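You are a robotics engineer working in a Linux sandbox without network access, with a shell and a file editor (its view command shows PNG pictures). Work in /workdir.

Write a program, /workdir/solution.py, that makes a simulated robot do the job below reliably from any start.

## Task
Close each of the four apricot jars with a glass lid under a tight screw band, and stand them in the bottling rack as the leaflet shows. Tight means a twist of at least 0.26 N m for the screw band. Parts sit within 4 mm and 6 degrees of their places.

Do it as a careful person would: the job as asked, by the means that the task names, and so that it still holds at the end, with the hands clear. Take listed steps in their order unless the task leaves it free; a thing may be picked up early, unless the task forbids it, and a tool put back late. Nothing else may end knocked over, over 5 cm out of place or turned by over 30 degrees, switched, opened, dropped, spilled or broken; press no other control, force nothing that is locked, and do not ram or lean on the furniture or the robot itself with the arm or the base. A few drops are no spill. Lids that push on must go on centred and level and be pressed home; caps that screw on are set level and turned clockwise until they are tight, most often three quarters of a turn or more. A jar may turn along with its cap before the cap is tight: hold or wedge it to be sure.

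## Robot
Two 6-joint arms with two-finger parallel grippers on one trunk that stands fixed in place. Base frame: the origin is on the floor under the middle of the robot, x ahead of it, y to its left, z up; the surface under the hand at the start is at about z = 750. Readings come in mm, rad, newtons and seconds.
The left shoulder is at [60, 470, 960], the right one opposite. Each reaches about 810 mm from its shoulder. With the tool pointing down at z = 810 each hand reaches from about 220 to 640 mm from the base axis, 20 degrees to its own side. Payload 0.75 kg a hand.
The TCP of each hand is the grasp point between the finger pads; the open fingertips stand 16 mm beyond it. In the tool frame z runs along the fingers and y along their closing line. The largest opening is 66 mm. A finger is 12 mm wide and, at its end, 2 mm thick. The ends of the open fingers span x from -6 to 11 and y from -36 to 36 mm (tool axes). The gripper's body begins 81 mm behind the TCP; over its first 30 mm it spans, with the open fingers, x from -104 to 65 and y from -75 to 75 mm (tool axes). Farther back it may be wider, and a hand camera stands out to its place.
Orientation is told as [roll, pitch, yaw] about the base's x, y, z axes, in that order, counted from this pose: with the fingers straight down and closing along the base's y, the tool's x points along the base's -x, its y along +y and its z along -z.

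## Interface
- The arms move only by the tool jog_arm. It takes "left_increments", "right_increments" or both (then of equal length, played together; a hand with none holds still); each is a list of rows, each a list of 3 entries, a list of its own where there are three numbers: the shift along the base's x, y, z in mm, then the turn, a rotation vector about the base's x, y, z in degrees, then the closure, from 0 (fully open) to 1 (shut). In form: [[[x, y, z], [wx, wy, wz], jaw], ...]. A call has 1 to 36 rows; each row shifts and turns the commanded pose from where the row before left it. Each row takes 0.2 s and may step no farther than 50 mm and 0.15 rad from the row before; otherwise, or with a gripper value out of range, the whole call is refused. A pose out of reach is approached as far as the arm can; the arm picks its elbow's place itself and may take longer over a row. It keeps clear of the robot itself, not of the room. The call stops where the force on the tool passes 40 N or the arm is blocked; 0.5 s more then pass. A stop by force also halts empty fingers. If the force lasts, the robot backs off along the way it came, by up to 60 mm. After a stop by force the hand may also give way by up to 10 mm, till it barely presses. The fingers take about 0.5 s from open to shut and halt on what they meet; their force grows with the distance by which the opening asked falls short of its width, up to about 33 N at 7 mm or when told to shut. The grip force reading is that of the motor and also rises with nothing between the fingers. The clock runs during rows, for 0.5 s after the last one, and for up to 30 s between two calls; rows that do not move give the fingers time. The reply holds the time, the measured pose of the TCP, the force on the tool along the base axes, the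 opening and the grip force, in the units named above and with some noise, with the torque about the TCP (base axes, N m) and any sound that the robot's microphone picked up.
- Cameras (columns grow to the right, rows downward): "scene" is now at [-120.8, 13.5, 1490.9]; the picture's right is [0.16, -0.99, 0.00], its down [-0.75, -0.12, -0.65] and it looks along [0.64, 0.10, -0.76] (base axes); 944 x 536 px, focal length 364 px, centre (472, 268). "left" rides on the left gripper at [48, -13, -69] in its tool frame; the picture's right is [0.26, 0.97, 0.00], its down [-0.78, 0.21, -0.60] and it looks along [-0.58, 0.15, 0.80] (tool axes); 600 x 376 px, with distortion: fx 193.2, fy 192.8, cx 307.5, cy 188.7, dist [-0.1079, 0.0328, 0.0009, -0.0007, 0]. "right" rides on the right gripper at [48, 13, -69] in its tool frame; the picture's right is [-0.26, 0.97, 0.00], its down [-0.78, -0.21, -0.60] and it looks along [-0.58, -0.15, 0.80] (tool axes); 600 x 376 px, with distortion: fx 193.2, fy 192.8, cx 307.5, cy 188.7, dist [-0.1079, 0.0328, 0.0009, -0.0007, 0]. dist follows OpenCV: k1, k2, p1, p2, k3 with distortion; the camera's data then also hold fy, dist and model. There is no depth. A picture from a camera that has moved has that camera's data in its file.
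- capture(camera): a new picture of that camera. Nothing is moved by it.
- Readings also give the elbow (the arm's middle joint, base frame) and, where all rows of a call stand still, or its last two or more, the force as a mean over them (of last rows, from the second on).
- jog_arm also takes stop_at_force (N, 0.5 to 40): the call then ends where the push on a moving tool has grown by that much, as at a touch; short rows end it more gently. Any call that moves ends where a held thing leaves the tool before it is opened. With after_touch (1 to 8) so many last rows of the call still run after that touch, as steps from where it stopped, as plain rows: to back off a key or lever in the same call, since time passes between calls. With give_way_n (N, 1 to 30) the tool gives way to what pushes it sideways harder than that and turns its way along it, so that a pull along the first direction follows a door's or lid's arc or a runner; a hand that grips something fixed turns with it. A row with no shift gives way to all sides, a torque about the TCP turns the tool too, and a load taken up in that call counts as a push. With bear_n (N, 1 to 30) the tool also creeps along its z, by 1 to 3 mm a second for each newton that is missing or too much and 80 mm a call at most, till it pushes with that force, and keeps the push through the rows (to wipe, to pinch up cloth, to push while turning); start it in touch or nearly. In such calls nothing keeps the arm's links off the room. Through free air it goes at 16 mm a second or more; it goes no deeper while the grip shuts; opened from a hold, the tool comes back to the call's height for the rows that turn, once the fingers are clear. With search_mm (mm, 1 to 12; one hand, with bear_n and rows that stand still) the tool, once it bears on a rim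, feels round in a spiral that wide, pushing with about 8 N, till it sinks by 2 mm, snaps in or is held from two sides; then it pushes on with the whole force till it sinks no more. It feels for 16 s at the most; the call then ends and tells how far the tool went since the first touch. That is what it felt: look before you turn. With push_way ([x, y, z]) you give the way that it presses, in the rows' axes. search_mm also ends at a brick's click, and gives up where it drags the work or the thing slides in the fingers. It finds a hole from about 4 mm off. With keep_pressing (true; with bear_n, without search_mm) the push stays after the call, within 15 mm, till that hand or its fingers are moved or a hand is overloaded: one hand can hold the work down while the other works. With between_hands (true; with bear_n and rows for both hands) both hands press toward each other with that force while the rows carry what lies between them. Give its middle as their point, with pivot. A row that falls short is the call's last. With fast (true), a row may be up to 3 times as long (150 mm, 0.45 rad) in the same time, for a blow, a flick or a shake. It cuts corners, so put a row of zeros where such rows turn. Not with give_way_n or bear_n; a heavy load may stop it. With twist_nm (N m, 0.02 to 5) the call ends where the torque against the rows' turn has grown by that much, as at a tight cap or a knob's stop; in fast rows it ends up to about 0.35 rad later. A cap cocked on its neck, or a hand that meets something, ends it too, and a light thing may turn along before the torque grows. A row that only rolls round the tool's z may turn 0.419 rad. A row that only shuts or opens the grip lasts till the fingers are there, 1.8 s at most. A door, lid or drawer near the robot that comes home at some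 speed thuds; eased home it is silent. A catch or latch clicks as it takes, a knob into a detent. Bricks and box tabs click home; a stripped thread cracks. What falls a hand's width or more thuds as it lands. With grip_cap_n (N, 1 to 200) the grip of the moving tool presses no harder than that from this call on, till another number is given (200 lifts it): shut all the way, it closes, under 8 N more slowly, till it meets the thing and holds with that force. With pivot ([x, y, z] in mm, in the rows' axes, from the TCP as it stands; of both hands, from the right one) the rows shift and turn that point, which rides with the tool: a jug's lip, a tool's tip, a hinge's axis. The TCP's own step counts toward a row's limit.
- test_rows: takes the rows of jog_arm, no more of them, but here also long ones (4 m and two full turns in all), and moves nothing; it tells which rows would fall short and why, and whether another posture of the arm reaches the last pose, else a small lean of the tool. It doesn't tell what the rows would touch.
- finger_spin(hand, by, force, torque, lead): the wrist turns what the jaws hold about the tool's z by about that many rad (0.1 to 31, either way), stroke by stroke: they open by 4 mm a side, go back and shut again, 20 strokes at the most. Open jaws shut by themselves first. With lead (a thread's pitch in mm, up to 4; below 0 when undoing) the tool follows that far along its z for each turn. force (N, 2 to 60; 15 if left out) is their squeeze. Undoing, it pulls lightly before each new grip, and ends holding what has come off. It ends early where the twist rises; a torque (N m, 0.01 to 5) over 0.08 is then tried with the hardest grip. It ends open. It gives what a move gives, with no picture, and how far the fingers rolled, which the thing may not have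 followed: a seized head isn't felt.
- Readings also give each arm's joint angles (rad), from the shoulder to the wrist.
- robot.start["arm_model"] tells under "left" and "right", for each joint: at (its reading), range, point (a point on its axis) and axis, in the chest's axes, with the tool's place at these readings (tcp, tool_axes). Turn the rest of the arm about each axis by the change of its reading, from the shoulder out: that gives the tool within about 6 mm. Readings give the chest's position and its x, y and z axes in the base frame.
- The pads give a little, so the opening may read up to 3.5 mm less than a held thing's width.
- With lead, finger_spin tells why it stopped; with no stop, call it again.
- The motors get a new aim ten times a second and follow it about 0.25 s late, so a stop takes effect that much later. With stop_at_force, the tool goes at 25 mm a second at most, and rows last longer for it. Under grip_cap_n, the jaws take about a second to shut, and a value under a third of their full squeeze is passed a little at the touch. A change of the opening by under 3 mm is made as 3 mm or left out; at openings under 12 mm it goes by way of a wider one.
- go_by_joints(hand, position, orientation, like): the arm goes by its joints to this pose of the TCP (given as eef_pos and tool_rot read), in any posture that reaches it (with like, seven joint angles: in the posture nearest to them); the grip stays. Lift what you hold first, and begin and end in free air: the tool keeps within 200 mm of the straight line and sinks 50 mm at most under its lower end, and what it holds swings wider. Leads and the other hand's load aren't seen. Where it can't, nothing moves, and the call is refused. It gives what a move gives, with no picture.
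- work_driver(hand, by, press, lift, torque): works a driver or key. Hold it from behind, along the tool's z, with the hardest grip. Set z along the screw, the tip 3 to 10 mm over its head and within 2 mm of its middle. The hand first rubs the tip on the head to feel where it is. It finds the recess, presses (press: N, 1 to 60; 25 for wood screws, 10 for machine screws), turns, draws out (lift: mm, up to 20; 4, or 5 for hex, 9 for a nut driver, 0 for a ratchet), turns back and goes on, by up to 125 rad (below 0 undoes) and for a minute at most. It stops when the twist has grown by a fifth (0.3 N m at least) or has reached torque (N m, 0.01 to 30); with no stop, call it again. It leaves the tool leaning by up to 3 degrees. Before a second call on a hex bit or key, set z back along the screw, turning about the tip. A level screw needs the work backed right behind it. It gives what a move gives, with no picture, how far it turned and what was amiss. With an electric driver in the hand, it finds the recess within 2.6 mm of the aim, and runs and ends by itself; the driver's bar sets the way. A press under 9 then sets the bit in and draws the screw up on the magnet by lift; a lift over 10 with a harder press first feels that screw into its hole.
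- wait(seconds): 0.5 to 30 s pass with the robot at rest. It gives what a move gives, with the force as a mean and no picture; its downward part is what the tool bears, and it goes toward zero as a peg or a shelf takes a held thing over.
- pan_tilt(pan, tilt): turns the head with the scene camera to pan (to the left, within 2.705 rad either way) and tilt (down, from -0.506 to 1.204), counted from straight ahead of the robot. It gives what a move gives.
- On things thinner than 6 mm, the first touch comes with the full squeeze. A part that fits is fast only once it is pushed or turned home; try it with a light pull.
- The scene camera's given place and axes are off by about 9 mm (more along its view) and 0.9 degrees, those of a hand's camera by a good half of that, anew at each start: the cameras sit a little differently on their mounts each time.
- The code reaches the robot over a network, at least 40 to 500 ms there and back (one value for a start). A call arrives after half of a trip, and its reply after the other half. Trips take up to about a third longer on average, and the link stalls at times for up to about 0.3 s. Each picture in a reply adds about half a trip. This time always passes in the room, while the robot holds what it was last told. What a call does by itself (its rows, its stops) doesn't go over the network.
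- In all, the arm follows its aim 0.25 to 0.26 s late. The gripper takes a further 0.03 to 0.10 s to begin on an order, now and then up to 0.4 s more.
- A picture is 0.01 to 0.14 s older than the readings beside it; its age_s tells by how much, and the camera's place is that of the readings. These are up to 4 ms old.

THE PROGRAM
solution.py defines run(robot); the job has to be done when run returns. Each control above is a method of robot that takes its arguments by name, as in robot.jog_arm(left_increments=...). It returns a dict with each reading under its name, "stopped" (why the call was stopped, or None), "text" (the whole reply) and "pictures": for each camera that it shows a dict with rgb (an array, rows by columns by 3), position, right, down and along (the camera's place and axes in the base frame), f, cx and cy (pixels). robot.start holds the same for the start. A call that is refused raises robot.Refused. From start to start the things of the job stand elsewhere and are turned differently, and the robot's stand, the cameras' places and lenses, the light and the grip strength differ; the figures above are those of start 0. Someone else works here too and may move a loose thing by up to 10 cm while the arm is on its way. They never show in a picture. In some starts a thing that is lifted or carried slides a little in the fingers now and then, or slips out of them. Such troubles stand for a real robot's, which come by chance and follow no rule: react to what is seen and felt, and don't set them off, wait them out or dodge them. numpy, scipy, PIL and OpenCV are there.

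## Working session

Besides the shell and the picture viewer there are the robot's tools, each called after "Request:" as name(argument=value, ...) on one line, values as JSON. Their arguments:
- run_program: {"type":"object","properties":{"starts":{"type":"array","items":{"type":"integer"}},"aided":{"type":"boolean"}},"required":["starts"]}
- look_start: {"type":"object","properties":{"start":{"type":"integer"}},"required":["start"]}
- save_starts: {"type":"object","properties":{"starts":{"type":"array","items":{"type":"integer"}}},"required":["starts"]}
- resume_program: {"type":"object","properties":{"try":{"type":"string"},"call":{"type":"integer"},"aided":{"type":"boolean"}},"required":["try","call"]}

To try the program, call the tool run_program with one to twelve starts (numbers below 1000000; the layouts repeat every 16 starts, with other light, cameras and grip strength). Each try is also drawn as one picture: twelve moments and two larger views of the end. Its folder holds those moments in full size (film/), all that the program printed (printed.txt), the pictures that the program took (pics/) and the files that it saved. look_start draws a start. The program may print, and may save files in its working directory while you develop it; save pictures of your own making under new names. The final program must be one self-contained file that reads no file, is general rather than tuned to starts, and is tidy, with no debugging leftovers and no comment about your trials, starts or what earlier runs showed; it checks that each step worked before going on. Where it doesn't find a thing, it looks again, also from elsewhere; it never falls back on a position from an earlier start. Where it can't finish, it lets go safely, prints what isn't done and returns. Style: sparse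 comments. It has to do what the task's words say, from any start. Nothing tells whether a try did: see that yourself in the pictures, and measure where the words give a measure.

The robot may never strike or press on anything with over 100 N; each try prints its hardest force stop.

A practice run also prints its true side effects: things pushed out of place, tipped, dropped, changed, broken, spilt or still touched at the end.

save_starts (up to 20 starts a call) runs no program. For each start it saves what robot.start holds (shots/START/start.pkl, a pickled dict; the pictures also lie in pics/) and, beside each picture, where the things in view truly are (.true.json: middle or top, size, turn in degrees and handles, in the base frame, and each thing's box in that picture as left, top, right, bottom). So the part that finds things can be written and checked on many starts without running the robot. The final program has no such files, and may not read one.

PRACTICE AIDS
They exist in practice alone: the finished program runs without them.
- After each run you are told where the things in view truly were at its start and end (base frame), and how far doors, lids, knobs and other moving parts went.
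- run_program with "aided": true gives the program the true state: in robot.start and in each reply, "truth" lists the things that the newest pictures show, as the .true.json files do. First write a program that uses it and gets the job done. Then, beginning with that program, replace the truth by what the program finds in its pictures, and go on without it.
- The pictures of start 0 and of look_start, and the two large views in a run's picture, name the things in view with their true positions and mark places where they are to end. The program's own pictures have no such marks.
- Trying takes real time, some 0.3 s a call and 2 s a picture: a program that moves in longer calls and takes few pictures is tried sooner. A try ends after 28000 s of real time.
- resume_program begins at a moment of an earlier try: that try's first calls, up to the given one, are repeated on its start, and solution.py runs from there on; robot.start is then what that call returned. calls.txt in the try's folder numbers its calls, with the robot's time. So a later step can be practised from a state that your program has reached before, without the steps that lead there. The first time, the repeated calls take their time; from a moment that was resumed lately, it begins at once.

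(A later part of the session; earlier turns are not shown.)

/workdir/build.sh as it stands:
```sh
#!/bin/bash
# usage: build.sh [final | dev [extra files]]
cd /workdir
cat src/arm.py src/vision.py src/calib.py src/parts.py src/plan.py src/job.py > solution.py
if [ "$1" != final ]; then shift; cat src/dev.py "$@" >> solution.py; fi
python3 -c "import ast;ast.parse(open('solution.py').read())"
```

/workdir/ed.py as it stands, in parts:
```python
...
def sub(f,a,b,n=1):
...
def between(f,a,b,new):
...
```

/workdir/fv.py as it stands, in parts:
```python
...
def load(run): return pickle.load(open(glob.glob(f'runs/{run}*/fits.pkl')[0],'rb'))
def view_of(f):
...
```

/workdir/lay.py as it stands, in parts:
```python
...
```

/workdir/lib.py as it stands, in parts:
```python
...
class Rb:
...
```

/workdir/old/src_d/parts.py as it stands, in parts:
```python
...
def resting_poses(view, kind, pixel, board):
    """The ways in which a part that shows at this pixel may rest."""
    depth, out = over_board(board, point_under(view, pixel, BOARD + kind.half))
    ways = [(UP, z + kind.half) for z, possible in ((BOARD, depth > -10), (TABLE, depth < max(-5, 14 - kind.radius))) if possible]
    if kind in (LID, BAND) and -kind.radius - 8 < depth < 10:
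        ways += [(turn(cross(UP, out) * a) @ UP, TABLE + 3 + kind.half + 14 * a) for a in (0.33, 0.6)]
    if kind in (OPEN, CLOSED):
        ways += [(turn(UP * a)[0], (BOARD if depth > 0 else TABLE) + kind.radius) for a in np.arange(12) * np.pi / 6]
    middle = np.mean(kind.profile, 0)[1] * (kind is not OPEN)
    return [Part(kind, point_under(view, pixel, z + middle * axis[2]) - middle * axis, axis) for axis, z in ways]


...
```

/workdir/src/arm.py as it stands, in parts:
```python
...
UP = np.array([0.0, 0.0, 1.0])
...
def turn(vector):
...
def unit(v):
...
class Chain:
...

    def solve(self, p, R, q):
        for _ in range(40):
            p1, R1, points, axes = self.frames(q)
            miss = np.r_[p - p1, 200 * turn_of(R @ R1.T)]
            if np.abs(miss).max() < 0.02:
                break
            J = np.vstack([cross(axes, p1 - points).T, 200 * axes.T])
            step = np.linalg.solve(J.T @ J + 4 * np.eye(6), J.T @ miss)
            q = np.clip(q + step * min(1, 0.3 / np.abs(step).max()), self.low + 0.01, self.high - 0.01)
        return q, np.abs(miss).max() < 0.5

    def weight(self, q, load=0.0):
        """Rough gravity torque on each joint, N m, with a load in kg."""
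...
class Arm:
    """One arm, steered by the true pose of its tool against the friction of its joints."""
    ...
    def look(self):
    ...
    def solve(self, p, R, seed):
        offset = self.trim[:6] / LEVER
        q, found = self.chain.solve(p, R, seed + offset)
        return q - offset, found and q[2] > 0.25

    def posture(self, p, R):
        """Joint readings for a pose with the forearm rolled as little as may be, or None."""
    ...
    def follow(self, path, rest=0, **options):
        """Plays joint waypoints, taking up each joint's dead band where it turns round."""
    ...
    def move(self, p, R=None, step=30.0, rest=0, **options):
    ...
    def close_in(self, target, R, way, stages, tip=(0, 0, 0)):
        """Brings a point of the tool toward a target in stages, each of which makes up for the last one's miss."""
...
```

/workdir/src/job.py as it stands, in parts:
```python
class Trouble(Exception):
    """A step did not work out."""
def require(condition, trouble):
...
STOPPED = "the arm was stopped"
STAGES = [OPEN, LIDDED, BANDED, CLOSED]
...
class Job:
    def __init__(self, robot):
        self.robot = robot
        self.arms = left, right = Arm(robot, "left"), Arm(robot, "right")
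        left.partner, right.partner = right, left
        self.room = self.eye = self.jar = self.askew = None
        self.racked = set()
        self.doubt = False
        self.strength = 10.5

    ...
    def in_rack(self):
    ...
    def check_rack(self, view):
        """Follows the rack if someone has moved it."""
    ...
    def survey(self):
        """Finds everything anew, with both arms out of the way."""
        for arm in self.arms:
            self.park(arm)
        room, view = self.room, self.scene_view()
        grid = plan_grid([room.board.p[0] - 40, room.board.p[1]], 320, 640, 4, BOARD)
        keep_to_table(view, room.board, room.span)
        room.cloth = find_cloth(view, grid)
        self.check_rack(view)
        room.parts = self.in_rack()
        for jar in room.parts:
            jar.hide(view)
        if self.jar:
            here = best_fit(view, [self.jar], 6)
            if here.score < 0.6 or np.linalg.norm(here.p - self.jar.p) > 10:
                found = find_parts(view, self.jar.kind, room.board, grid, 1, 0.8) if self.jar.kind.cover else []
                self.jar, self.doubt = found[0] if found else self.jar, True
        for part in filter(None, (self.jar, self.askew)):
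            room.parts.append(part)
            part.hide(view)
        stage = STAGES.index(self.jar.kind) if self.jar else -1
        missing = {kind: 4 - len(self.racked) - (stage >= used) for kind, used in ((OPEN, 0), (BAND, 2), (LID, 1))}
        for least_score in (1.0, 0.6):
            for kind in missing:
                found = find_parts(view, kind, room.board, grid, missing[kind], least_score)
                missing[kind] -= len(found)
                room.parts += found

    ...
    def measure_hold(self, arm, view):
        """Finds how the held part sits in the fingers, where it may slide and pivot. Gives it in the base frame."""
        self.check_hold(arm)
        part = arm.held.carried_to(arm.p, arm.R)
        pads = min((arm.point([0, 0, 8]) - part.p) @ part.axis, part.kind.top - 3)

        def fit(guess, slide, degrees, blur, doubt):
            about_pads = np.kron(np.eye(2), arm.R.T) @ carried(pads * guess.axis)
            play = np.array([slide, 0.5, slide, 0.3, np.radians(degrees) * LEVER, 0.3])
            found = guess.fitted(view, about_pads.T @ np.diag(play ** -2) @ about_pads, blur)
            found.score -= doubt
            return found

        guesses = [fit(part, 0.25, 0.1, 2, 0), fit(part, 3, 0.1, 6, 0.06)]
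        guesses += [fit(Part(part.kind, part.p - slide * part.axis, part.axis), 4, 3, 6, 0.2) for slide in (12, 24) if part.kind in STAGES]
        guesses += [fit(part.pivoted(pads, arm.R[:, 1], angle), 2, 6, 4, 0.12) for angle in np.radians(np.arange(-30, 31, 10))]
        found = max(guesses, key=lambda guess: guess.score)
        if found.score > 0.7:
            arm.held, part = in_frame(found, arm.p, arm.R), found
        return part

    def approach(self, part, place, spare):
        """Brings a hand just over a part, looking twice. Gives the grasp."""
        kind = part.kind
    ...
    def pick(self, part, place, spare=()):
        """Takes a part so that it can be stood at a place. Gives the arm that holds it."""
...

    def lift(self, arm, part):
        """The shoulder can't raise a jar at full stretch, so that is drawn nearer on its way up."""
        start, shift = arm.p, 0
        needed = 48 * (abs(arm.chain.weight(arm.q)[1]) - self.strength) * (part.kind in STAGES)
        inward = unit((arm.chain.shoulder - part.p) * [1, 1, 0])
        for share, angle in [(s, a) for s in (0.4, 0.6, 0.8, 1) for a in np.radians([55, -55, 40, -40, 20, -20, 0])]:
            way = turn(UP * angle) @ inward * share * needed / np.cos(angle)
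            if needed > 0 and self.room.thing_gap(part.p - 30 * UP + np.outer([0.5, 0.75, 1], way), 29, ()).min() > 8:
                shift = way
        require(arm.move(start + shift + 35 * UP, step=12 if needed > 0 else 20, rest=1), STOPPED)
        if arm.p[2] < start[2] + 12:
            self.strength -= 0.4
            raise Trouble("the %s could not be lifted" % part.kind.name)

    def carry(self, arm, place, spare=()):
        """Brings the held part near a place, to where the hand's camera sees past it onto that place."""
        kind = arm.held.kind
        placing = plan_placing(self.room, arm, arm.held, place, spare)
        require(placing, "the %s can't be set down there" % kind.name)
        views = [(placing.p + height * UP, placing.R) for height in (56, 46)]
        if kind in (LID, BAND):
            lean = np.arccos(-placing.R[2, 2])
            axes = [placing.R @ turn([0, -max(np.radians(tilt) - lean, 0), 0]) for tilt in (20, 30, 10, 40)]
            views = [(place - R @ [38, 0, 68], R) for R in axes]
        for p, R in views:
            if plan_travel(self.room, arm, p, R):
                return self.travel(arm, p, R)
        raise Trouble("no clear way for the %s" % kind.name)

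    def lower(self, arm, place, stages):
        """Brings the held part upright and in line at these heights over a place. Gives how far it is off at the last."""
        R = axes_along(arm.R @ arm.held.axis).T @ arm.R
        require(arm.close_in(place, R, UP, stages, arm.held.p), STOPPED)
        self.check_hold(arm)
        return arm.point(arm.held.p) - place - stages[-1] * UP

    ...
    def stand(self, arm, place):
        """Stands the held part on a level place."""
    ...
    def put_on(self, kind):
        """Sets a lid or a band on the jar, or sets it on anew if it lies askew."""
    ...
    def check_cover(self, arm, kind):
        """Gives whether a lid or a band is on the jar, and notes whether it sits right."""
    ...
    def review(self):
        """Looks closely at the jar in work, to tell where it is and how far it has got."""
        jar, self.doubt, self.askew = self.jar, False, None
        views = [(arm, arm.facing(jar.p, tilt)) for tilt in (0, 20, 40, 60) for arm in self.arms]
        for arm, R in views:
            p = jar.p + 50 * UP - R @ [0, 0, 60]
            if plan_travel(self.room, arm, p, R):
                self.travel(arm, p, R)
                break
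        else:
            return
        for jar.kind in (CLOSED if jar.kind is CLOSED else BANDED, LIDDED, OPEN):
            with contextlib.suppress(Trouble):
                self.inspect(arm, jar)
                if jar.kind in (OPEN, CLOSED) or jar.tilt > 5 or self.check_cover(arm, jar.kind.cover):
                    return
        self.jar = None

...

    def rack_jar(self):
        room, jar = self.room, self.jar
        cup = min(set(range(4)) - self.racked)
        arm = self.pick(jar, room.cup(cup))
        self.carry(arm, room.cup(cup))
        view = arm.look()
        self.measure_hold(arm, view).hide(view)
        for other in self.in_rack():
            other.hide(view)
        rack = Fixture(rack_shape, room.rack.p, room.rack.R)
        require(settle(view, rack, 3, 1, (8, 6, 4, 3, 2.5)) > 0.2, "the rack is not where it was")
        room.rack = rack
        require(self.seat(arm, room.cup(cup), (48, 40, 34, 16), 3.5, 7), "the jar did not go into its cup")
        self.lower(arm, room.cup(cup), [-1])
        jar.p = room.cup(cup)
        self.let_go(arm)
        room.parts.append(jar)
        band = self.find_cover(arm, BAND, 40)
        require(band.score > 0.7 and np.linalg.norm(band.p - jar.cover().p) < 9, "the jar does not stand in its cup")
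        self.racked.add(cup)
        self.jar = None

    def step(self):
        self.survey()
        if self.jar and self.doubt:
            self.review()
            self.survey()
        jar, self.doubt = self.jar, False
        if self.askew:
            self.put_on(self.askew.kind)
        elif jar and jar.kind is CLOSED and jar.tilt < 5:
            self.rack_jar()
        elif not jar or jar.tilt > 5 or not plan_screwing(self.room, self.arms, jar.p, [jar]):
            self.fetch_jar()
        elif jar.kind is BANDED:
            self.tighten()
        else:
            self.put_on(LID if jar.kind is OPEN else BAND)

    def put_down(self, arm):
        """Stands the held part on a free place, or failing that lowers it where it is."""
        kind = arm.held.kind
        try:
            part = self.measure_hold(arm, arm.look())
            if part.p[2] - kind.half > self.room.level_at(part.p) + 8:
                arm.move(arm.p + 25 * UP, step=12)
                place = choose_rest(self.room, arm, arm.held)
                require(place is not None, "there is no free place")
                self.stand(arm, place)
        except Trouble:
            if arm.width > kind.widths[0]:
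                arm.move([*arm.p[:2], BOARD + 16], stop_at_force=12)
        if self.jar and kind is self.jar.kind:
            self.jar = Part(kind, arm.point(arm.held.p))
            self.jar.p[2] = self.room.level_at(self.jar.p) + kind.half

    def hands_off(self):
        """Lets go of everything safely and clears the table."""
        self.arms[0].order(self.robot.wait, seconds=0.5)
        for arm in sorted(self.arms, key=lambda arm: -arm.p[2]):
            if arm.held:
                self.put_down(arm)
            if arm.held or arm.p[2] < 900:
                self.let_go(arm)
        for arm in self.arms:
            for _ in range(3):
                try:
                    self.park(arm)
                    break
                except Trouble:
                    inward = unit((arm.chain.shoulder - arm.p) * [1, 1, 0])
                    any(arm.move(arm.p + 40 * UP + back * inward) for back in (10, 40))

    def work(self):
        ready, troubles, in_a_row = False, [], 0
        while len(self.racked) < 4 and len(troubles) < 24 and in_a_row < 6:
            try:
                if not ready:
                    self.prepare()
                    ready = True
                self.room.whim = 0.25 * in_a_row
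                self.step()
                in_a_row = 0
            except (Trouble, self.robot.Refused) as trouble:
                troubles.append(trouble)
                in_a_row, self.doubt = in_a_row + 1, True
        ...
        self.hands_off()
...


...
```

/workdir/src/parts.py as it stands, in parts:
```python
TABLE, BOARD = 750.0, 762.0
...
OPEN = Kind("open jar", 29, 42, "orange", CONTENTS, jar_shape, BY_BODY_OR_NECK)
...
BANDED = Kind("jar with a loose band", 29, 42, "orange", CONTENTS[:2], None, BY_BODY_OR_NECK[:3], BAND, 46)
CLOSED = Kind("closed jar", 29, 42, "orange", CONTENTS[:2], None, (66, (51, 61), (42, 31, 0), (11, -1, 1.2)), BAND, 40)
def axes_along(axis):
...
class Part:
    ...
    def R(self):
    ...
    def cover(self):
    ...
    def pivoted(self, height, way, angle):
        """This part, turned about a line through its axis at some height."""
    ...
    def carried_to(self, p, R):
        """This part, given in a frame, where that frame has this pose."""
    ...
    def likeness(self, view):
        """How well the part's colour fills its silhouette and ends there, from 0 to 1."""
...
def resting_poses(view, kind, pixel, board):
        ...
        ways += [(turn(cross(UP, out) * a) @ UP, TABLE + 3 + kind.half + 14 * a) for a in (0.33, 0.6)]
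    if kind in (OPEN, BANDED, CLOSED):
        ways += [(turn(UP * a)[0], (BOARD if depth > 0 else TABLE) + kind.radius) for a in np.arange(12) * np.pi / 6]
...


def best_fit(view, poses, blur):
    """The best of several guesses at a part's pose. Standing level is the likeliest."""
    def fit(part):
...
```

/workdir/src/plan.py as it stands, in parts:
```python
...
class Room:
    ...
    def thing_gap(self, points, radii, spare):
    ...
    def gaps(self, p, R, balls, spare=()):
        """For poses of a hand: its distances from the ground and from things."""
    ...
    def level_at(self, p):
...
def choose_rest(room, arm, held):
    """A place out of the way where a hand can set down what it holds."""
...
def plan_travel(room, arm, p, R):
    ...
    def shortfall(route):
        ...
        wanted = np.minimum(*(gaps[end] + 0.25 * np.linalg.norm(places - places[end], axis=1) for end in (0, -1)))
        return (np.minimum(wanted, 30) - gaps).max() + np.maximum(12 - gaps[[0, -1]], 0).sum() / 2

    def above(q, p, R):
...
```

```bash
cd /workdir; for s in 53 51 50; do n=$(grep -an "!!\|reply" runs/048_start$s/log.txt | grep -av "torque grew" | head -1 | cut -d: -f1); echo "=== $s"; sed -n "$((n-7)),$((n+16))p" runs/048_start$s/log.txt | cut -c1-230; done
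```

```text
=== 53
 168 #109   inspect r glass lid [ 711.  -123.7  772. ] T0 s1.37 lid err [ 1.6 -0.6  0. ] T0 y150 change 6.0
 171 #111   inspect r glass lid [ 712.4 -123.1  772. ] T0 s1.30 lid err [ 3.  -0.1  0. ] T0 y150 change 1.5
 176 #114   closed in r miss [-0.  -0.4  2.5] lag [-0.4 -0.8 -3.6] lean 48
 177 #115   grip r 31.7 [ 703.6 -128.7  791.6]
 179 #117   hold r w31.7 [ 9.1 -0.2 21.3] [-46.1   0. ] glass lid [ 710.9 -123.8  806.8] T5 s1.13 lid err [ 1.6 -0.7 -1.2] T0 y150
 186 #121   hold r w31.7 [11.8 -0.7 18.6] [-56.9   0. ] glass lid [302.9 -16.8 889.1] T44 s1.16 lid err [-0.8 -1.2 -0.9] T5 y162
 186 #121   inspect r open jar [323.8   1.2 792. ] T0 s1.28 jar err [2.2 0.6 0. ] T0 y0 change 3.2
 191 #123    reply jog_arm None ["right hand out of reach, approached as far as the arm can: row 1 (row 1: the arm would meet the robot's body; short by 6.0 mm and 0.0 rad)"]
 191 #123 !! TROUBLE in lower the arm was stopped
 191 #123 hands off
 192 #125   hold r w31.7 [12.8 -1.2 21.7] [-57.3   0. ] glass lid [326.    4.5 879.9] T9 s0.96 lid err [ 3.4  0.9 -2.1] T50 y152
 195 #126   NO LINE right [310.9 -12.6 898.6] [310.9 -12.6 778. ] [  72.    39.2  120.  -147.    81.3  171.3]
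 197 #127    reply jog_arm None ['heard: thud']
 205 #132 survey j(323,1)1.3 j(668,240)1.4 j(449,-198)1.3 j(549,-241)1.2 b(525,-373)1.7 b(611,-345)1.6 b(472,340)1.6 b(633,323)1.4 l(443,213)1.6 l(686,-259)1.6 l(639,415)1.5 DOUBT racked []
 205 #132 review
 211 #135   inspect l jar with a loose band [332.9  20.2 777.4] T118 s0.86 jar err [ 11.3  20.6 -14.6] T0 y-1 change 77.1
 211 #135 reviewed jar with a loose band [332.9  20.2 777.4] T118 s0.86 jar err [ 11.3  20.6 -14.6] T0 y-1
 216 #138 survey J(337,0)0.9<BAD e15 T0> j(668,240)1.4 j(449,-198)1.3 j(549,-241)1.3 b(525,-373)1.7 b(634,323)1.5 b(472,340)1.6 l(443,213)1.6 l(639,415)1.5 l(686,-259)1.6 DOUBT racked []
 225 #143   cover l off [ 0.  0. 44.] screw band [337.3  -0.3 836. ] T0 s-0.00 band err [-134.2 -339.8   65. ] T0 y89 | jar err [15.7  0.1 -0. ] T0 y-1
 225 #143 !! TROUBLE in hold_jar the jar is not where it was
 232 #147 hands off
 244 #155 survey J(337,0)0.9<BAD e15 T0> j(668,240)1.4 j(449,-198)1.3 j(549,-241)1.3 b(525,-373)1.7 b(611,-345)1.6 b(633,323)1.5 l(443,213)1.6 l(685,-259)1.6 l(639,416)1.5 DOUBT racked []
 244 #155 review
 249 #158   inspect l jar with a loose band [327.2  22.2 782.2] T120 s0.90 jar err [ 5.5 22.7 -9.8] T0 y-1 change 78.6
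=== 51
 884 #589 survey J(554,46)0.0 J(554,136)0.0 J(464,46)0.0 j(670,-162)1.2 b(504,-266)1.6 l(596,-73)1.7  racked ['0.69/0.64', '0.93/0.70', '0.87/0.71']
 884 #589 pick open jar [ 670.4 -162.3  804. ] T0 s1.25 jar err [ 0.  -0.6 -0. ] T0 y-160
 889 #592   inspect r open jar [ 672.6 -161.5  804. ] T0 s1.24 jar err [2.2 0.2 0. ] T0 y-160 change 2.3
 891 #594   inspect r open jar [ 673.8 -162.   804. ] T0 s1.17 jar err [ 3.4 -0.4  0. ] T0 y-160 change 1.4
 898 #598   closed in r miss [-0.  -0.3 -0.4] lag [-0.3  0.8 -1.1] lean 32
 900 #599   grip r 56.4 [ 671.5 -163.   820.2]
 902 #601   hold r w56.4 [ 8.8 -0.7 12.1] [-30.5   0. ] open jar [ 655.5 -170.3  838.1] T0 s1.20 jar err [-0.9 -1.7  2.1] T0 y-160
 905 #603    reply go_by_joints stopped (right hand): the force on the tool passed its limit at 40 N (the readings are fro []
 905 #603 !! TROUBLE in travel the arm was stopped
 905 #603 hands off
 906 #605   hold r w56.4 [ 8.8 -0.4 12.1] [-30.5   0. ] open jar [541.  -79.1 840. ] T4 s1.20 jar err [-0.5 -0.6  2. ] T4 y-142
 912 #609   hold r w56.4 [ 9.1 -0.1 12. ] [-30.5   0. ] open jar [ 319.4 -199.3  848. ] T0 s1.27 jar err [-1.  -1.1  1. ] T0 y-172
 917 #612   lowered r -2 miss [0.8 0.5 2.5] lag [-0.4  0.6 -0.5] lean 32
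 924 #617 survey J(554,46)0.0 J(554,136)0.0 J(464,46)0.0 j(320,-199)0.0 b(504,-265)1.6 l(596,-73)1.7 DOUBT racked ['0.68/0.64', '0.92/0.71', '0.89/0.71']
 924 #617 review
 927 #620 !! TROUBLE in inspect the jar with a loose band is not where it was
 927 #621 !! TROUBLE in inspect the jar with a lid is not where it was
 927 #622   inspect r open jar [ 261.8 -223.1  792. ] T0 s0.99 jar err [0.5 2.  0. ] T0 y-172 change 63.5
 927 #622 reviewed open jar [ 261.8 -223.1  792. ] T0 s0.99 jar err [0.5 2.  0. ] T0 y-172
 932 #625 survey J(554,46)0.0 J(554,136)0.0 J(464,46)0.0 j(261,-223)1.0 b(504,-265)1.6 l(596,-73)1.7  racked ['0.68/0.64', '0.94/0.70', '0.90/0.72']
 932 #625 pick open jar [ 261.8 -223.1  792. ] T0 s0.99 jar err [0.5 2.  0. ] T0 y-172
 937 #628   inspect r open jar [ 261.7 -224.8  792. ] T0 s1.32 jar err [0.4 0.3 0. ] T0 y-172 change 1.7
 939 #630   inspect r open jar [ 262.  -224.9  792. ] T0 s1.27 jar err [0.7 0.2 0. ] T0 y-172 change 0.3
 946 #634   closed in r miss [-0.   0.3  0.2] lag [0.7 0.6 0.6] lean 0
=== 50
 827 #459   hold l w31.8 [-1.3  0.2 22. ] [ 0.3 -0. ] glass lid [380.5 440.1 803.3] T0 s1.47 lid err [ 0.3  0.6 -2.7] T0 y-28
 833 #463   hold l w31.8 [-1.3  0.2 22. ] [ 0.3 -0. ] glass lid [330.8 -19.2 893.5] T20 s1.57 lid err [-0.2 -0.3  0.5] T19 y-81
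 833 #463   inspect l open jar [320.6  -1.  792. ] T0 s0.95 jar err [-0.4 -1.1  0. ] T0 y-125 change 0.3
 842 #467   lowered l -1 miss [-0.2 -0.4  1.5] lag [ 0.3 -0.1 -1.5] lean 0
 846 #470   cover l off [-0.5  0.4 47.1] glass lid [320.1  -0.7 839.1] T3 s1.73 lid err [-0.9  0.3  1.1] T0 y-80 | jar err [-0.4 -1.1  0. ] T0 y-125
 850 #473 survey J(547,99)0.0 J(547,189)0.0 J(320,-1)0.9 j(556,-86)1.1 b(419,528,T20)1.5 b(576,475)1.7 l(599,-173)1.7  racked ['0.78/0.78', '0.90/0.75']
 850 #473 pick screw band [576.9 475.7 771. ] T0 s1.67 band err [ 0.9  1.  -0. ] T0 y-90
 858 #477 !! TROUBLE in inspect the screw band is not where it was
 858 #477 hands off
 867 #483 survey J(547,99)0.0 J(547,189)0.0 J(320,-1)0.9 j(556,-86)1.1 b(419,528,T20)1.5 b(610,413)1.7 l(599,-173)1.7 DOUBT racked ['0.79/0.77', '0.94/0.76']
 867 #483 review
 872 #486 !! TROUBLE in inspect the jar with a loose band is not where it was
 872 #487   inspect l jar with a lid [320.1  -0.6 792. ] T0 s1.45 jar err [-0.9 -0.7  0. ] T0 y-125 change 0.7
 872 #488   cover l off [-0.1 -0.1 46.5] glass lid [320.   -0.7 838.5] T3 s1.73 lid err [-1.   0.2  0.5] T0 y-80 | jar err [-0.9 -0.7  0. ] T0 y-125
 872 #488 reviewed jar with a lid [320.1  -0.6 792. ] T0 s1.45 jar err [-0.9 -0.7  0. ] T0 y-125
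 879 #491 survey J(547,99)0.0 J(547,189)0.0 J(320,0)1.5 j(556,-86)1.1 b(419,528,T20)1.5 b(610,413)1.6 l(599,-173)1.7  racked ['0.78/0.77', '0.93/0.75']
 879 #491 pick screw band [610.5 413.9 771. ] T0 s1.65 band err [ 1.2  1.  -0. ] T0 y-92
 885 #494   inspect l screw band [609.7 411.6 771. ] T0 s1.43 band err [ 0.3 -1.3 -0. ] T0 y-92 change 2.4
 888 #496   inspect l screw band [609.8 411.8 771. ] T0 s1.34 band err [ 0.4 -1.1 -0. ] T0 y-92 change 0.2
 894 #499   closed in l miss [-0.4 -0.3 -0.6] lag [ 0.   0.3 -0.8] lean 0
 896 #500   grip l 54.8 [609.4 411.6 782.3]
 898 #502   hold l w54.8 [-2.4  0.1 13.1] [6.4 0. ] screw band [611.9 412.6 804. ] T6 s1.33 band err [ 1.5 -0.3 -2. ] T0 y-92
 906 #508   hold l w54.4 [-3.2 -0.1 12.9] [2.2 0. ] screw band [337.  -29.1 897. ] T9 s1.29 band err [-0.2 -0.3  1. ] T7 y-168
 906 #508   inspect l jar with a lid [320.   -0.5 792. ] T0 s1.36 jar err [-1.  -0.6  0. ] T0 y-125 change 0.1
```

```bash
cd /workdir; cat mv.py; python3 mv.py 048_start51 r 599 606; sed -n 600,606p runs/048_start51/calls.txt | cut -c1-400; ls runs/048_start51/pics | sed -n 1,3p; ls runs/048_start51/film
```

```text
from lib import *
run,side,a,b=sys.argv[1],sys.argv[2],int(sys.argv[3]),int(sys.argv[4])
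d=glob.glob(f'runs/{run}*')[0]; M=pickle.load(open(d+'/moves.pkl','rb'))
st=pickle.load(open(f'shots/{int(d.split("start")[1])%16}/start.pkl','rb')); arm=Arm(Rb(st),{'l':'left','r':'right'}[side])
np.set_printoptions(precision=1,suppress=True,linewidth=200)
for m in M:
    if m['side'][0]==side and a<=m['n']<=b: print(m['n'],'%.1f'%m['t'],'aim',arm.chain.pose(m['aim'])[0],'at',arm.chain.pose(m['q'])[0],'e',np.round((m['aim']-m['q'])*1000).astype(int),'q',np.round(np.degrees(m['q'])).astype(int),'w%.0f'%m['w'],'F',np.array(m['F']),'Tz',m['T'][2],'STOP'*m['stopped'])
599 900.3 aim [ 673.3 -161.8  841.5] at [ 667.8 -163.8  816.9] e [ -2 -34  -3   4  -4  -4] q [ 26  59  46   2  44 -11] w56 F [2.4 1.8 0. ] Tz -0.02 
600 902.4 aim [ 659.2 -168.7  893.7] at [ 652.8 -170.7  848.8] e [ -1 -64  -6  -4   4   5] q [ 26  52  54   3  44 -12] w56 F [12.8  6.  -4.4] Tz 0.04 
602 904.0 aim [ 655.5 -162.7  894.9] at [ 650.9 -168.1  850. ] e [  4 -67   0   0  -5  -3] q [ 27  51  54   3  44 -12] w56 F [12.6  7.2 -4.5] Tz -0.01 
603 905.4 aim [ 497.6  -46.6 1021.9] at [537.4 -79.9 849.8] e [  76 -326   81   37  -22  -56] q [ 38  43  68   8  42 -21] w56 F [-5.1 -4.5 -2.6] Tz 0.05 STOP
604 906.5 aim [537.4 -79.9 849.8] at [539.2 -80.6 850.7] e [ 3 -1  5  0 -2  1] q [ 37  43  68   8  42 -22] w56 F [-4.9 -3.  -2.4] Tz -0.02 
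606 909.0 aim [544.6 -74.9 917.8] at [546.4 -75.4 892.6] e [  2 -50  16   3  -1  -3] q [ 37  41  65   7  46 -20] w56 F [-1.2 -0.2 -6.6] Tz -0.02 
600 902.4 s jog_arm
601 902.7 s capture
602 904.0 s jog_arm
603 905.4 s go_by_joints
604 906.5 s wait
605 906.9 s capture
606 909.0 s jog_arm
000_left.json
000_left.png
000_right.json
00_0s.png
01_39s.png
02_113s.png
03_172s.png
04_251s.png
05_453s.png
06_541s.png
07_669s.png
08_785s.png
09_924s.png
10_1151s.png
11_1230s.png
```

```bash
cd /workdir; python3 mv.py 048_start53 r 115 127; cat fv.py | head -30; python3 fv.py 048_start53 117 121 125
```

```text
115 177.9 aim [ 708.5 -133.6  812.7] at [ 702.  -136.8  785.1] e [  1 -35  -3  -4  -7   5] q [27 66 44  6 24 -4] w32 F [-6.7 -3.2 -0.1] Tz -0.05 
116 179.8 aim [ 708.1 -133.2  861.7] at [ 701.4 -137.   820.2] e [  0 -52 -10   4   5  -3] q [27 62 45  5 27 -3] w32 F [11.1  4.3 -4.6] Tz -0.03 
118 182.6 aim [ 707.5 -133.7  903.3] at [ 701.9 -137.2  857.8] e [  0 -55 -14   2   4   1] q [27 59 45  5 30 -2] w32 F [ 1.9 -0.2 -3.3] Tz -0.04 
119 183.8 aim [ 699.6 -128.7  899.4] at [ 695.2 -133.2  858.8] e [  4 -49 -13 -10   4  13] q [28 57 47  3 30 -1] w32 F [ 8.9  4.5 -3.7] Tz 0.0 
120 186.7 aim [308.2 -28.3 928.7] at [308.7 -29.5 909.1] e [  2 -41   4  -7   2   5] q [ 70  16 117 -95  25 118] w32 F [ 2.4  5.9 -2.2] Tz 0.1 
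122 190.6 aim [318.3 -17.3 894.8] at [316.6 -18.4 893.8] e [-5  4 -8 -7  5  5] q [  72   42  119 -148   83  173] w32 F [-1.8 -4.5  5.6] Tz -0.03 
123 191.6 aim [318.3 -17.9 875.1] at [317.3 -18.  894.4] e [ -3  66 -27  -7  37  24] q [  72   42  119 -148   83  173] w32 F [-0.9 -4.   6.2] Tz -0.01 
124 192.9 aim [317.9 -16.2 907.5] at [317.5 -17.9 894.5] e [  1 -24  -2   1   2  -1] q [  72   42  119 -148   84  173] w32 F [-1.6 -3.7  6.3] Tz -0.04 
126 195.5 aim [318.2 -18.5 940.8] at [319.3 -20.3 904.6] e [  2 -80  10  -2  -9  -7] q [  72   39  120 -147   81  171] w32 F [ 1.6  2.8 -6.7] Tz 0.0 
127 197.3 aim [319.9 -18.7 917.6] at [319.9 -21.8 894.8] e [  4 -43  -3   5   1 -10] q [  72   40  120 -147   81  172] w52 F [-0.7 -2.7  2.5] Tz -0.03 
from lib import *
KINDS={k.name:k for k in (LID,BAND,OPEN,LIDDED,BANDED,CLOSED)}
def load(run): return pickle.load(open(glob.glob(f'runs/{run}*/fits.pkl')[0],'rb'))
def view_of(f):
    v=View(f['pic']); v.p,v.R=f['p'],f['R']; v.balance(f['white']); v.clear=np.unpackbits(f['clear'])[:v.clear.size].reshape(v.clear.shape); return v
def part_of(f): return Part(KINDS[f['kind']],f['pp'],f['axis'])
def show(f,part=None,tone=None):
    v=view_of(f); part=part or part_of(f)
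    if tone: v.rgb=np.repeat((255*v.tone(tone)).astype(np.uint8)[...,None],3,2)
    im=overlay(v,[(part.kind.shape,part.p,part.R)]); im[v.clear==0]=im[v.clear==0]*0.7+np.array([0,0,60]); return im
if __name__=='__main__':
    F=load(sys.argv[1]); ns=list(map(int,sys.argv[2:])); S=[f for f in F if f['n'] in ns]
    sheet([show(f) for f in S],2 if len(S)<5 else 3,labels=['%d %s'%(f['n'],f['tag']) for f in S])
```

View /tmp/a.png

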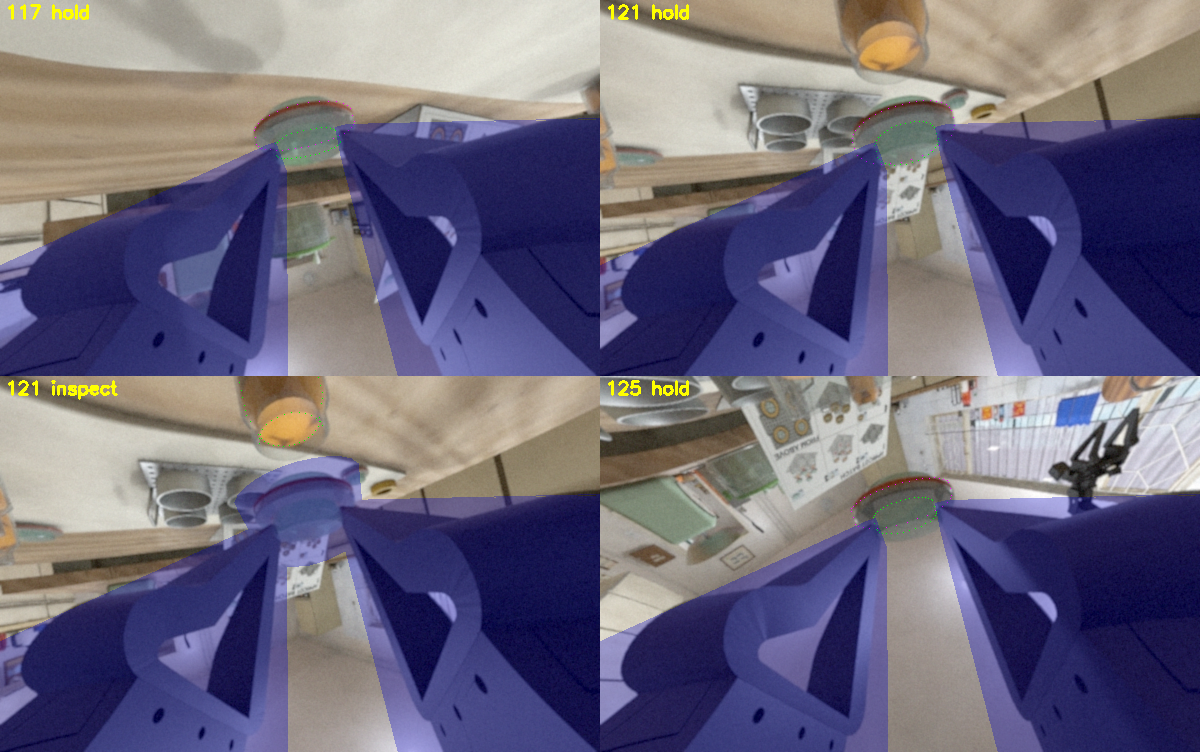

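```bash
cd /workdir; cat lib.py | head -40; cat > tst.py <<'E'
from fv import *
import collections
res=collections.defaultdict(list)
for run in ['048_start48','048_start50','048_start52','048_start53','048_start51']:
    for f in load(run):
        if f['tag']=='cover' or (f['tag']=='inspect' and 'jar' in f['kind']):
            v=view_of(f); v.clear[:]=v.clear
            if f['width']<40 or (f['width']<60 and f['tag']=='inspect'): continue
            p=f['pp'].copy()
            if f['tag']=='cover': p[2]=792 if p[2]<846 else 808
            if f['axis'][2]<.9 and f['tag']=='inspect': p=np.array([321,-1,792.]); 
            sc=[best_fit(v,[best_fit(v,[Part(k,p)],7)],2).score for k in STAGES[:3]]
            el=np.degrees(np.arcsin(unit(v.p-p-46*UP)[2]))
            res[(f['kind'] if f['axis'][2]>.9 else 'open jar(review)', 'low' if el<35 else 'high')].append(sc)
for k,s in sorted(res.items()):
    s=np.array(s); print(k,len(s),'min',s.min(0).round(2),'med',np.median(s,0).round(2),'max',s.max(0).round(2))
E
python3 tst.py
```

```text
import pickle,sys,glob,time,json
from v import sheet
for f in ('arm','vision','calib','parts','plan','job'):
    try: src=open(f'/workdir/src/{f}.py').read()
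    except FileNotFoundError: continue
    exec(compile(src,f'src/{f}.py','exec'))
np.set_printoptions(suppress=True,precision=2,linewidth=220)
def overlay(view,items,k=1,gamma=0.7):
    im=cv2.resize((255*(view.rgb/255.)**gamma).astype(np.uint8),None,fx=k,fy=k,interpolation=cv2.INTER_CUBIC)
    for shape,p,R in items:
        for tone,o in shape((view.p-p)@R):
            if len(o):
              for u in view.pixels(o[:,0]@R.T+p):
                if 0<=u[0]<view.rgb.shape[1] and 0<=u[1]<view.rgb.shape[0]: cv2.circle(im,(int((u[0]+.5)*k),int((u[1]+.5)*k)),1 if k>1 else 0,(0,255,0) if tone not in('rim','any') else (255,0,255),-1)
    return im
class Rb:
    def __init__(s,start): s.start=start
def tr(truth,n): return [t for t in truth if t['name'].split()[-1]==n]
('closed jar', 'high') 30 min [0.1  1.06 1.03] med [0.44 1.22 1.12] max [0.8  1.35 1.23]
('closed jar', 'low') 4 min [0.7  1.15 0.91] med [0.72 1.18 1.1 ] max [0.74 1.3  1.16]
('glass lid', 'high') 18 min [0.3  1.32 0.22] med [0.38 1.41 0.29] max [0.57 1.57 0.42]
('jar with a lid', 'high') 1 min [0.32 1.45 0.27] med [0.32 1.45 0.27] max [0.32 1.45 0.27]
('open jar', 'high') 59 min [0.74 0.18 0.18] med [0.96 0.31 0.25] max [1.33 0.43 0.51]
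('open jar', 'low') 4 min [1.12 0.38 0.43] med [1.17 0.39 0.49] max [1.3  0.42 0.51]
('open jar(review)', 'high') 6 min [0.85 0.3  0.23] med [0.86 0.36 0.24] max [0.97 0.4  0.26]
('screw band', 'high') 66 min [-0.02  0.96  0.86] med [0.16 1.15 1.18] max [0.57 1.37 1.48]
('screw band', 'low') 23 min [0.35 0.16 0.1 ] med [0.66 0.32 0.67] max [0.95 1.19 1.35]
```

```bash
cd /workdir; cat > tsw.py <<'E'
from lib import *
rows=[]
for d in sorted(glob.glob('runs/048*')+glob.glob('runs/042*')):
    M=pickle.load(open(d+'/moves.pkl','rb')); calls={int(l.split()[0]):l.split()[3] for l in open(d+'/calls.txt') if l[0].isdigit() or l.strip()[0].isdigit()}
    st=pickle.load(open(f'shots/{int(d.split("start")[1])%16}/start.pkl','rb'))
    for side in ('left','right'):
        arm=Arm(Rb(st),side); S=[m for m in M if m['side']==side]
        for a,b in zip(S,S[1:]):
            if calls.get(b['n'])=='go_by_joints' and np.abs(b['q']-a['q']).max()>.1:
                w=max(abs(arm.chain.weight(q,b['load'])[1]) for q in (a['q'],b['q']))
                rows.append((w,b['load'],np.degrees(b['q'][1]-a['q'][1]),np.degrees(np.abs(b['q']-a['q']).max()),b['t']-a['t'],(b['aim']-b['q'])[1]*1000,abs(arm.chain.weight(a['q'],b['load'])[1]),d[-2:],b['n']))
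rows.sort(key=lambda r:-r[6])
for r in [r for r in rows if r[2]<-3][:32]: print('w %.1f load %.2f dq2 %.0f dmax %.0f t %.1f lag %.0f w0 %.1f %s #%d'%r)
E
python3 tsw.py
```

```text
w 12.1 load 0.25 dq2 -16 dmax 26 t 1.7 lag -59 w0 12.1 49 #94
w 12.1 load 0.25 dq2 -37 dmax 52 t 2.0 lag -48 w0 12.1 49 #93
w 12.1 load 0.25 dq2 -29 dmax 50 t 1.7 lag -51 w0 12.1 48 #94
w 12.1 load 0.25 dq2 -8 dmax 15 t 1.4 lag -326 w0 12.1 51 #603
w 12.1 load 0.25 dq2 -30 dmax 62 t 1.8 lag -50 w0 12.1 48 #94
w 12.0 load 0.25 dq2 -36 dmax 52 t 2.3 lag -51 w0 12.0 50 #95
w 12.0 load 0.25 dq2 -24 dmax 79 t 2.6 lag -58 w0 12.0 50 #96
w 12.0 load 0.25 dq2 -25 dmax 42 t 1.9 lag -56 w0 12.0 53 #209
w 11.9 load 0.25 dq2 -20 dmax 61 t 2.1 lag -57 w0 11.9 49 #717
w 11.7 load 0.25 dq2 -16 dmax 20 t 1.2 lag -62 w0 11.7 51 #437
w 11.3 load 0.25 dq2 -11 dmax 18 t 1.2 lag -58 w0 11.3 51 #259
w 11.3 load 0.25 dq2 -35 dmax 95 t 2.2 lag -36 w0 11.3 51 #608
w 11.2 load 0.25 dq2 -19 dmax 19 t 1.5 lag -55 w0 11.2 50 #757
w 11.0 load 0.25 dq2 -11 dmax 18 t 1.3 lag -49 w0 11.0 53 #710
w 10.9 load 0.00 dq2 -41 dmax 118 t 2.9 lag -41 w0 10.9 53 #120
w 10.9 load 0.25 dq2 -9 dmax 26 t 1.7 lag -59 w0 10.9 50 #435
w 10.9 load 0.00 dq2 -26 dmax 26 t 1.5 lag -50 w0 10.9 49 #766
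w 10.9 load 0.25 dq2 -11 dmax 11 t 1.1 lag -55 w0 10.9 51 #805
w 10.8 load 0.00 dq2 -44 dmax 97 t 3.0 lag -35 w0 10.8 50 #446
w 10.8 load 0.00 dq2 -33 dmax 50 t 1.8 lag -48 w0 10.8 51 #664
w 10.8 load 0.25 dq2 -44 dmax 56 t 2.1 lag -34 w0 10.8 53 #176
w 10.7 load 0.00 dq2 -23 dmax 23 t 1.4 lag -49 w0 10.7 53 #737
w 10.7 load 0.00 dq2 -38 dmax 65 t 2.5 lag -47 w0 10.7 50 #529
w 10.6 load 0.00 dq2 -11 dmax 48 t 1.6 lag -49 w0 10.6 53 #21
w 10.6 load 0.00 dq2 -14 dmax 51 t 1.7 lag -48 w0 10.6 49 #33
w 10.6 load 0.00 dq2 -13 dmax 51 t 1.6 lag -53 w0 10.6 49 #33
w 10.5 load 0.00 dq2 -10 dmax 51 t 1.4 lag -54 w0 10.5 48 #33
w 10.5 load 0.00 dq2 -10 dmax 51 t 1.4 lag -52 w0 10.5 48 #33
w 10.5 load 0.25 dq2 -8 dmax 34 t 1.3 lag -56 w0 10.5 49 #97
w 10.5 load 0.00 dq2 -35 dmax 78 t 2.3 lag -44 w0 10.5 52 #71
w 10.5 load 0.00 dq2 -27 dmax 49 t 1.7 lag -47 w0 10.5 52 #33
w 10.5 load 0.00 dq2 -4 dmax 47 t 1.4 lag -50 w0 10.5 51 #56
```

```bash
cd /workdir; cat ed.py; cat > /tmp/e.py <<'E'
from ed import *
sub(A,'def solve(self, p, R, q):\n        for _ in range(40):','def solve(self, p, R, q, offset=0):\n        for _ in range(40):')
sub(A,'''q = np.clip(q + step * min(1, 0.3 / np.abs(step).max()), self.low + 0.01, self.high - 0.01)''',
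 '''q = np.clip(q + step * min(1, 0.3 / np.abs(step).max()), self.low + offset + 0.01, self.high + offset - 0.01)''')
sub(A,'self.chain.solve(p, R, seed + offset)','self.chain.solve(p, R, seed + offset, offset)')
sub(P,'if kind in (OPEN, BANDED, CLOSED):','if kind in (OPEN, CLOSED):')
sub(L,'''        return (np.minimum(wanted, 30) - gaps).max() + np.maximum(12 - gaps[[0, -1]], 0).sum() / 2
''','''        if gaps.min() < min(gaps[0], gaps[-1], 4) - 1.5:
            return np.inf
        return (np.minimum(wanted, 30) - gaps).max() + np.maximum(12 - gaps[[0, -1]], 0).sum() / 2
''')
between(J,'        guesses = [fit(part, 0.25','        if found.score > 0.7:','''        guesses = [fit(part, 0.25, 0.1, 2, 0), fit(part, 3, 0.1, 6, 0.06)]
        if part.kind in STAGES:
            guesses += [fit(Part(part.kind, part.p - slide * part.axis, part.axis), 4, 3, 6, 0.2) for slide in (12, 24)]
        for angle in np.radians(np.arange(-30, 31, 10)):
            guess = fit(part.pivoted(pads, arm.R[:, 1], angle), 2, 6, 4, 0.12)
            guess.score -= 0.4 * np.linalg.norm(guess.axis - part.axis)
            if (view.p - guess.p) @ guess.axis > 0 or part.kind in STAGES:
                guesses.append(guess)
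        found = max(guesses, key=lambda guess: guess.score)
''')
between(J,'    def lift(self, arm, part):','    def carry(','''    def way_in(self, arm, part, strength):
        """A free level move toward the shoulder, if need be, that eases its load to about this strength."""
        needed = 48 * (abs(arm.chain.weight(arm.q)[1]) - strength) * (part.kind in STAGES)
        inward = unit((arm.chain.shoulder - part.p) * [1, 1, 0])
        for share, angle in itertools.product((1, 0.8, 0.6, 0.4), np.radians([0, 20, -20, 40, -40, 55, -55])):
            way = turn(UP * angle) @ inward * share * needed / np.cos(angle)
            if needed > 0 and self.room.thing_gap(part.p - 30 * UP + np.outer([0.5, 0.75, 1], way), 29, ()).min() > 8:
                return way
        return np.zeros(3)

    def lift(self, arm, part):
        """The shoulder can't raise a jar at full stretch, so that is drawn nearer on its way up."""
        start, way = arm.p, self.way_in(arm, part, self.strength)
        require(arm.move(start + way + 35 * UP, step=12 if way.any() else 20, rest=1), STOPPED)
        if arm.p[2] < start[2] + 12:
            self.strength -= 0.4
            raise Trouble("the %s could not be lifted" % part.kind.name)
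        way = self.way_in(arm, arm.held.carried_to(arm.p, arm.R), self.strength - 0.8)
        require(not way.any() or arm.move(arm.p + way + 8 * UP, step=12), STOPPED)

''')
sub(J,'''        R = axes_along(arm.R @ arm.held.axis).T @ arm.R
        require(arm.close_in(place''','''        R = axes_along(arm.R @ arm.held.axis).T @ arm.R
        require(arm.posture(place - R @ arm.held.p, R) is not None, "the %s has turned in the fingers" % arm.held.kind.name)
        require(arm.close_in(place''')
sub(J,'''        self.check_rack(view)
        room.parts = self.in_rack()
''','''        self.check_rack(view)
        for cup in sorted(self.racked):
            if not self.jar and Part(CLOSED, room.cup(cup)).cover().likeness(view) < 0.35:
                self.racked.remove(cup)
                self.jar, self.doubt = Part(CLOSED, room.cup(cup)), True
        room.parts = self.in_rack()
''')
between(J,'    def rack_jar(self):','        arm = self.pick(jar, room.cup(cup))','''    def note_if_racked(self):
        for cup in range(4):
            if self.jar and self.jar.tilt < 5 and np.linalg.norm(self.jar.p - self.room.cup(cup)) < 9:
                self.racked.add(cup)
                self.jar = None

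    def rack_jar(self):
        room, jar = self.room, self.jar
        cup = min(set(range(4)) - self.racked)
''')
sub(J,'''        require(band.score > 0.7 and np.linalg.norm(band.p - jar.cover().p) < 9, "the jar does not stand in its cup")
        self.racked.add(cup)
        self.jar = None
''','''        require(band.score > 0.7 and np.linalg.norm(band.p - jar.cover().p) < 9, "the jar does not stand in its cup")
        self.note_if_racked()
''')
sub(J,'''                if jar.kind in (OPEN, CLOSED) or jar.tilt > 5 or self.check_cover(arm, jar.kind.cover):
                    return
''','''                if jar.kind is CLOSED:
                    return self.note_if_racked()
                if jar.kind is OPEN or self.check_cover(arm, jar.kind.cover):
                    return
''')
between(J,'    def step(self):','        elif jar and jar.kind is CLOSED','''    def step(self):
        """Looks at the table and does what is due next."""
        self.survey()
        if self.jar and self.doubt:
            self.review()
            self.survey()
        jar, self.doubt = self.jar, False
        if len(self.racked) == 4:
            self.done = True
        elif self.askew:
            self.put_on(self.askew.kind)
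''')
sub(J,'self.doubt = False\n        self.strength','self.doubt = self.done = False\n        self.strength')
between(J,'    def put_down(self, arm):','        if self.jar and kind is self.jar.kind:','''    def put_down(self, arm):
        """Stands the held part on a free place, or failing that lowers it where it is."""
        kind = arm.held.kind
        for _ in range(3):
            with contextlib.suppress(Trouble, self.robot.Refused):
                part = self.measure_hold(arm, arm.look()) if arm.width > kind.widths[0] else None
                if part and part.p[2] - kind.half > self.room.level_at(part.p) + 8:
                    arm.move(arm.p + 25 * UP, step=12)
                    place = choose_rest(self.room, arm, arm.held)
                    require(place is not None, "there is no free place")
                    self.stand(arm, place)
                break
            self.room.whim += 0.4
        else:
            any(arm.move([*arm.p[:2], BOARD + height], stop_at_force=12) or arm.reply["stopped"] for height in (16, 50, 90))
''')
sub(J,'''                    any(arm.move(arm.p + 40 * UP + back * inward) for back in (10, 40))
''','''                    if not any(arm.move(arm.p + 40 * UP + back * inward) for back in (10, 40)):
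                        arm.follow([arm.q - [0, 0.1, 0, 0, 0, 0]])
''')
sub(J,'while len(self.racked) < 4 and len(troubles)','while not self.done and len(troubles)')
E
PYTHONPATH=. python3 /tmp/e.py && ./build.sh dev && grep -an "left the tool\|slipped" runs/0[34]*/log.txt | grep -a reply | cut -c1-140
```

```text
A,V,C,P,L,J,D=['/workdir/src/%s.py'%n for n in ('arm','vision','calib','parts','plan','job','dev')]
def sub(f,a,b,n=1):
    s=open(f).read(); assert s.count(a)>=1,(f,a); assert n==0 or s.count(a)==1,('many',a); open(f,'w').write(s.replace(a,b))
def between(f,a,b,new):
    "replaces from the start of a up to (not including) b; b=None: to the end"
    s=open(f).read(); assert s.count(a)==1,(f,a,s.count(a)); i=s.index(a); j=len(s) if b is None else s.index(b,i+1); open(f,'w').write(s[:i]+new+s[j:])
runs/032_start49/log.txt:117: 530 #370    reply go_by_joints stopped (left hand): the held thing left the tool; the commanded pose is now th
runs/032_start50/log.txt:169: 854 #506    reply go_by_joints stopped (right hand): the held thing left the tool; the commanded pose is now t
runs/032_start51/log.txt:124: 509 #379    reply jog_arm stopped in row 6 (right hand): the held thing left the tool; the commanded pose is n
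runs/042_start49/log.txt:86: 408 #255    reply jog_arm stopped in row 13 (right hand): the held thing left the tool; the commanded pose is n
runs/042_start49/log.txt:158: 660 #407    reply jog_arm stopped in row 12 (right hand): the held thing left the tool; the commanded pose is 
runs/042_start50/log.txt:25: 225 #130    reply jog_arm stopped in row 5 (left hand): the held thing left the tool; the commanded pose is now
runs/042_start50/log.txt:269:1149 #627    reply jog_arm stopped in row 9 (right hand): the held thing left the tool; the commanded pose is n
runs/042_start50/log.txt:290:1229 #670    reply jog_arm stopped in row 10 (right hand): the held thing left the tool; the commanded pose is 
runs/042_start50/log.txt:318:1327 #725    reply jog_arm stopped in row 9 (right hand): the held thing left the tool; the commanded pose is n
runs/048_start52/log.txt:92: 386 #282    reply jog_arm stopped in row 5 (left hand): the held thing left the tool; the commanded pose is now
```

```bash
cd /workdir; cat tplan.py | head -50; timeout 500 python3 tplan.py 2>&1 | tail -20 | cut -c1-200
```

```text
from lib import *
from lay import things
D=pickle.load(open('runs/017_start37/cal.pkl','rb')); rb=Rb(dict(D['start'],pictures=D['first'])); arms=[Arm(rb,'left'),Arm(rb,'right')]
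def room_of(s):
    T=things(s); B=np.array(tr(T,'board')[0]['centre'])+[0,0,6.]
    room=Room(Fixture(board_shape,B,LEVEL),Fixture(rack_shape,B-[15,0,0],LEVEL))
    for n,k in (('jar',OPEN),('lid',LID),('band',BAND)):
        for t in tr(T,n):
            p=np.array(t['centre']); ax=UP
            if t['tilt']>2:
                out=over_board(room.board,p)[1]; ax=turn(cross(UP,out)*np.radians(t['tilt']))@UP
                if k is OPEN and s%16==13: ax=np.array([0.05,-1.,0])*(1 if s==13 else -1)
            room.parts.append(Part(k,p,unit(ax)))
    g=plan_grid(B+[21,-514,0],120,80,20,0).reshape(-1,3); d=np.minimum(130-abs(g[:,0]-B[0]-21),90-abs(g[:,1]-B[1]+514)); g[:,2]=TABLE+np.minimum(20+1.2*d,115); room.cloth=g
    return room
def desc(g,part):
    if not g: return 'NONE(%d,%d,T%d)'%(*part.p[:2],part.tilt)
    return '%s%.1f/p%d'%(g.arm.side[0],g.cost,np.degrees(np.arccos(np.clip(-g.R[:,2]@part.axis,-1,1))))+('T%d'%part.tilt if part.tilt>2 else '')
for s in map(int,sys.argv[1:]):
    room=room_of(s); out=''; t=time.time()
    for cup in CUPS:
        jars=[p for p in room.parts if p.kind is OPEN]
        if not jars: break
        st=choose_station(room,arms,[])
        if st is None: out+=' NO STATION'; break
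        h=plan_screwing(room,arms,st,[]); out+=' | (%d,%d %s%.1f)'%(*st[:2],h.arm.side[0],h.cost); jar=None
        for k,dz in ((OPEN,0),(LID,46),(BAND,46)):
            L=[p for p in room.parts if p.kind is k]
            if not L: continue
            p=most_urgent(room,arms,k,st+UP*dz,[jar]*(jar is not None)) or L[0]; g=plan_grasp(room,arms,p,st+UP*dz,[jar]*(jar is not None)); out+=' '+desc(g,p); room.parts.remove(p)
            if k is OPEN: jar=Part(CLOSED,st); room.parts.append(jar)
        c=room.rack.p+[*cup,46]; g=plan_grasp(room,arms,jar,c,[]); out+=' '+desc(g,jar); jar.p=c
    print(s,'t%.0f'%(time.time()-t),out)
```

```bash
cd /workdir; timeout 550 python3 tplan.py 4 13 2>&1 | tail -20 | cut -c1-250
```

```text
4 t23  | (320,0 l0.3) l0.0/p0 l0.0/p0 r0.0/p0 l1.5/p40 | (320,0 l0.3) l0.0/p0 l0.0/p0 r0.0/p0 l0.5/p23 | (320,0 l0.3) r1.8/p40 r0.6/p24 l0.1/p0 l0.4/p15 | (320,0 l0.3) r4.2/p72T73 r0.6/p24 l0.1/p7 l0.1/p8
13 t24  | (320,0 l0.3) r0.0/p0 l0.0/p0 l0.0/p0 r1.0/p31 | (320,0 l0.3) r0.0/p0 l0.0/p0 l0.0/p0 l0.5/p15 | (320,0 l0.3) l0.0/p0 r0.0/p0 r0.4/p16 r0.3/p15 | (320,0 l0.3) l1.9/p72T90 r1.5/p32 r0.7/p24 l0.1/p0
```

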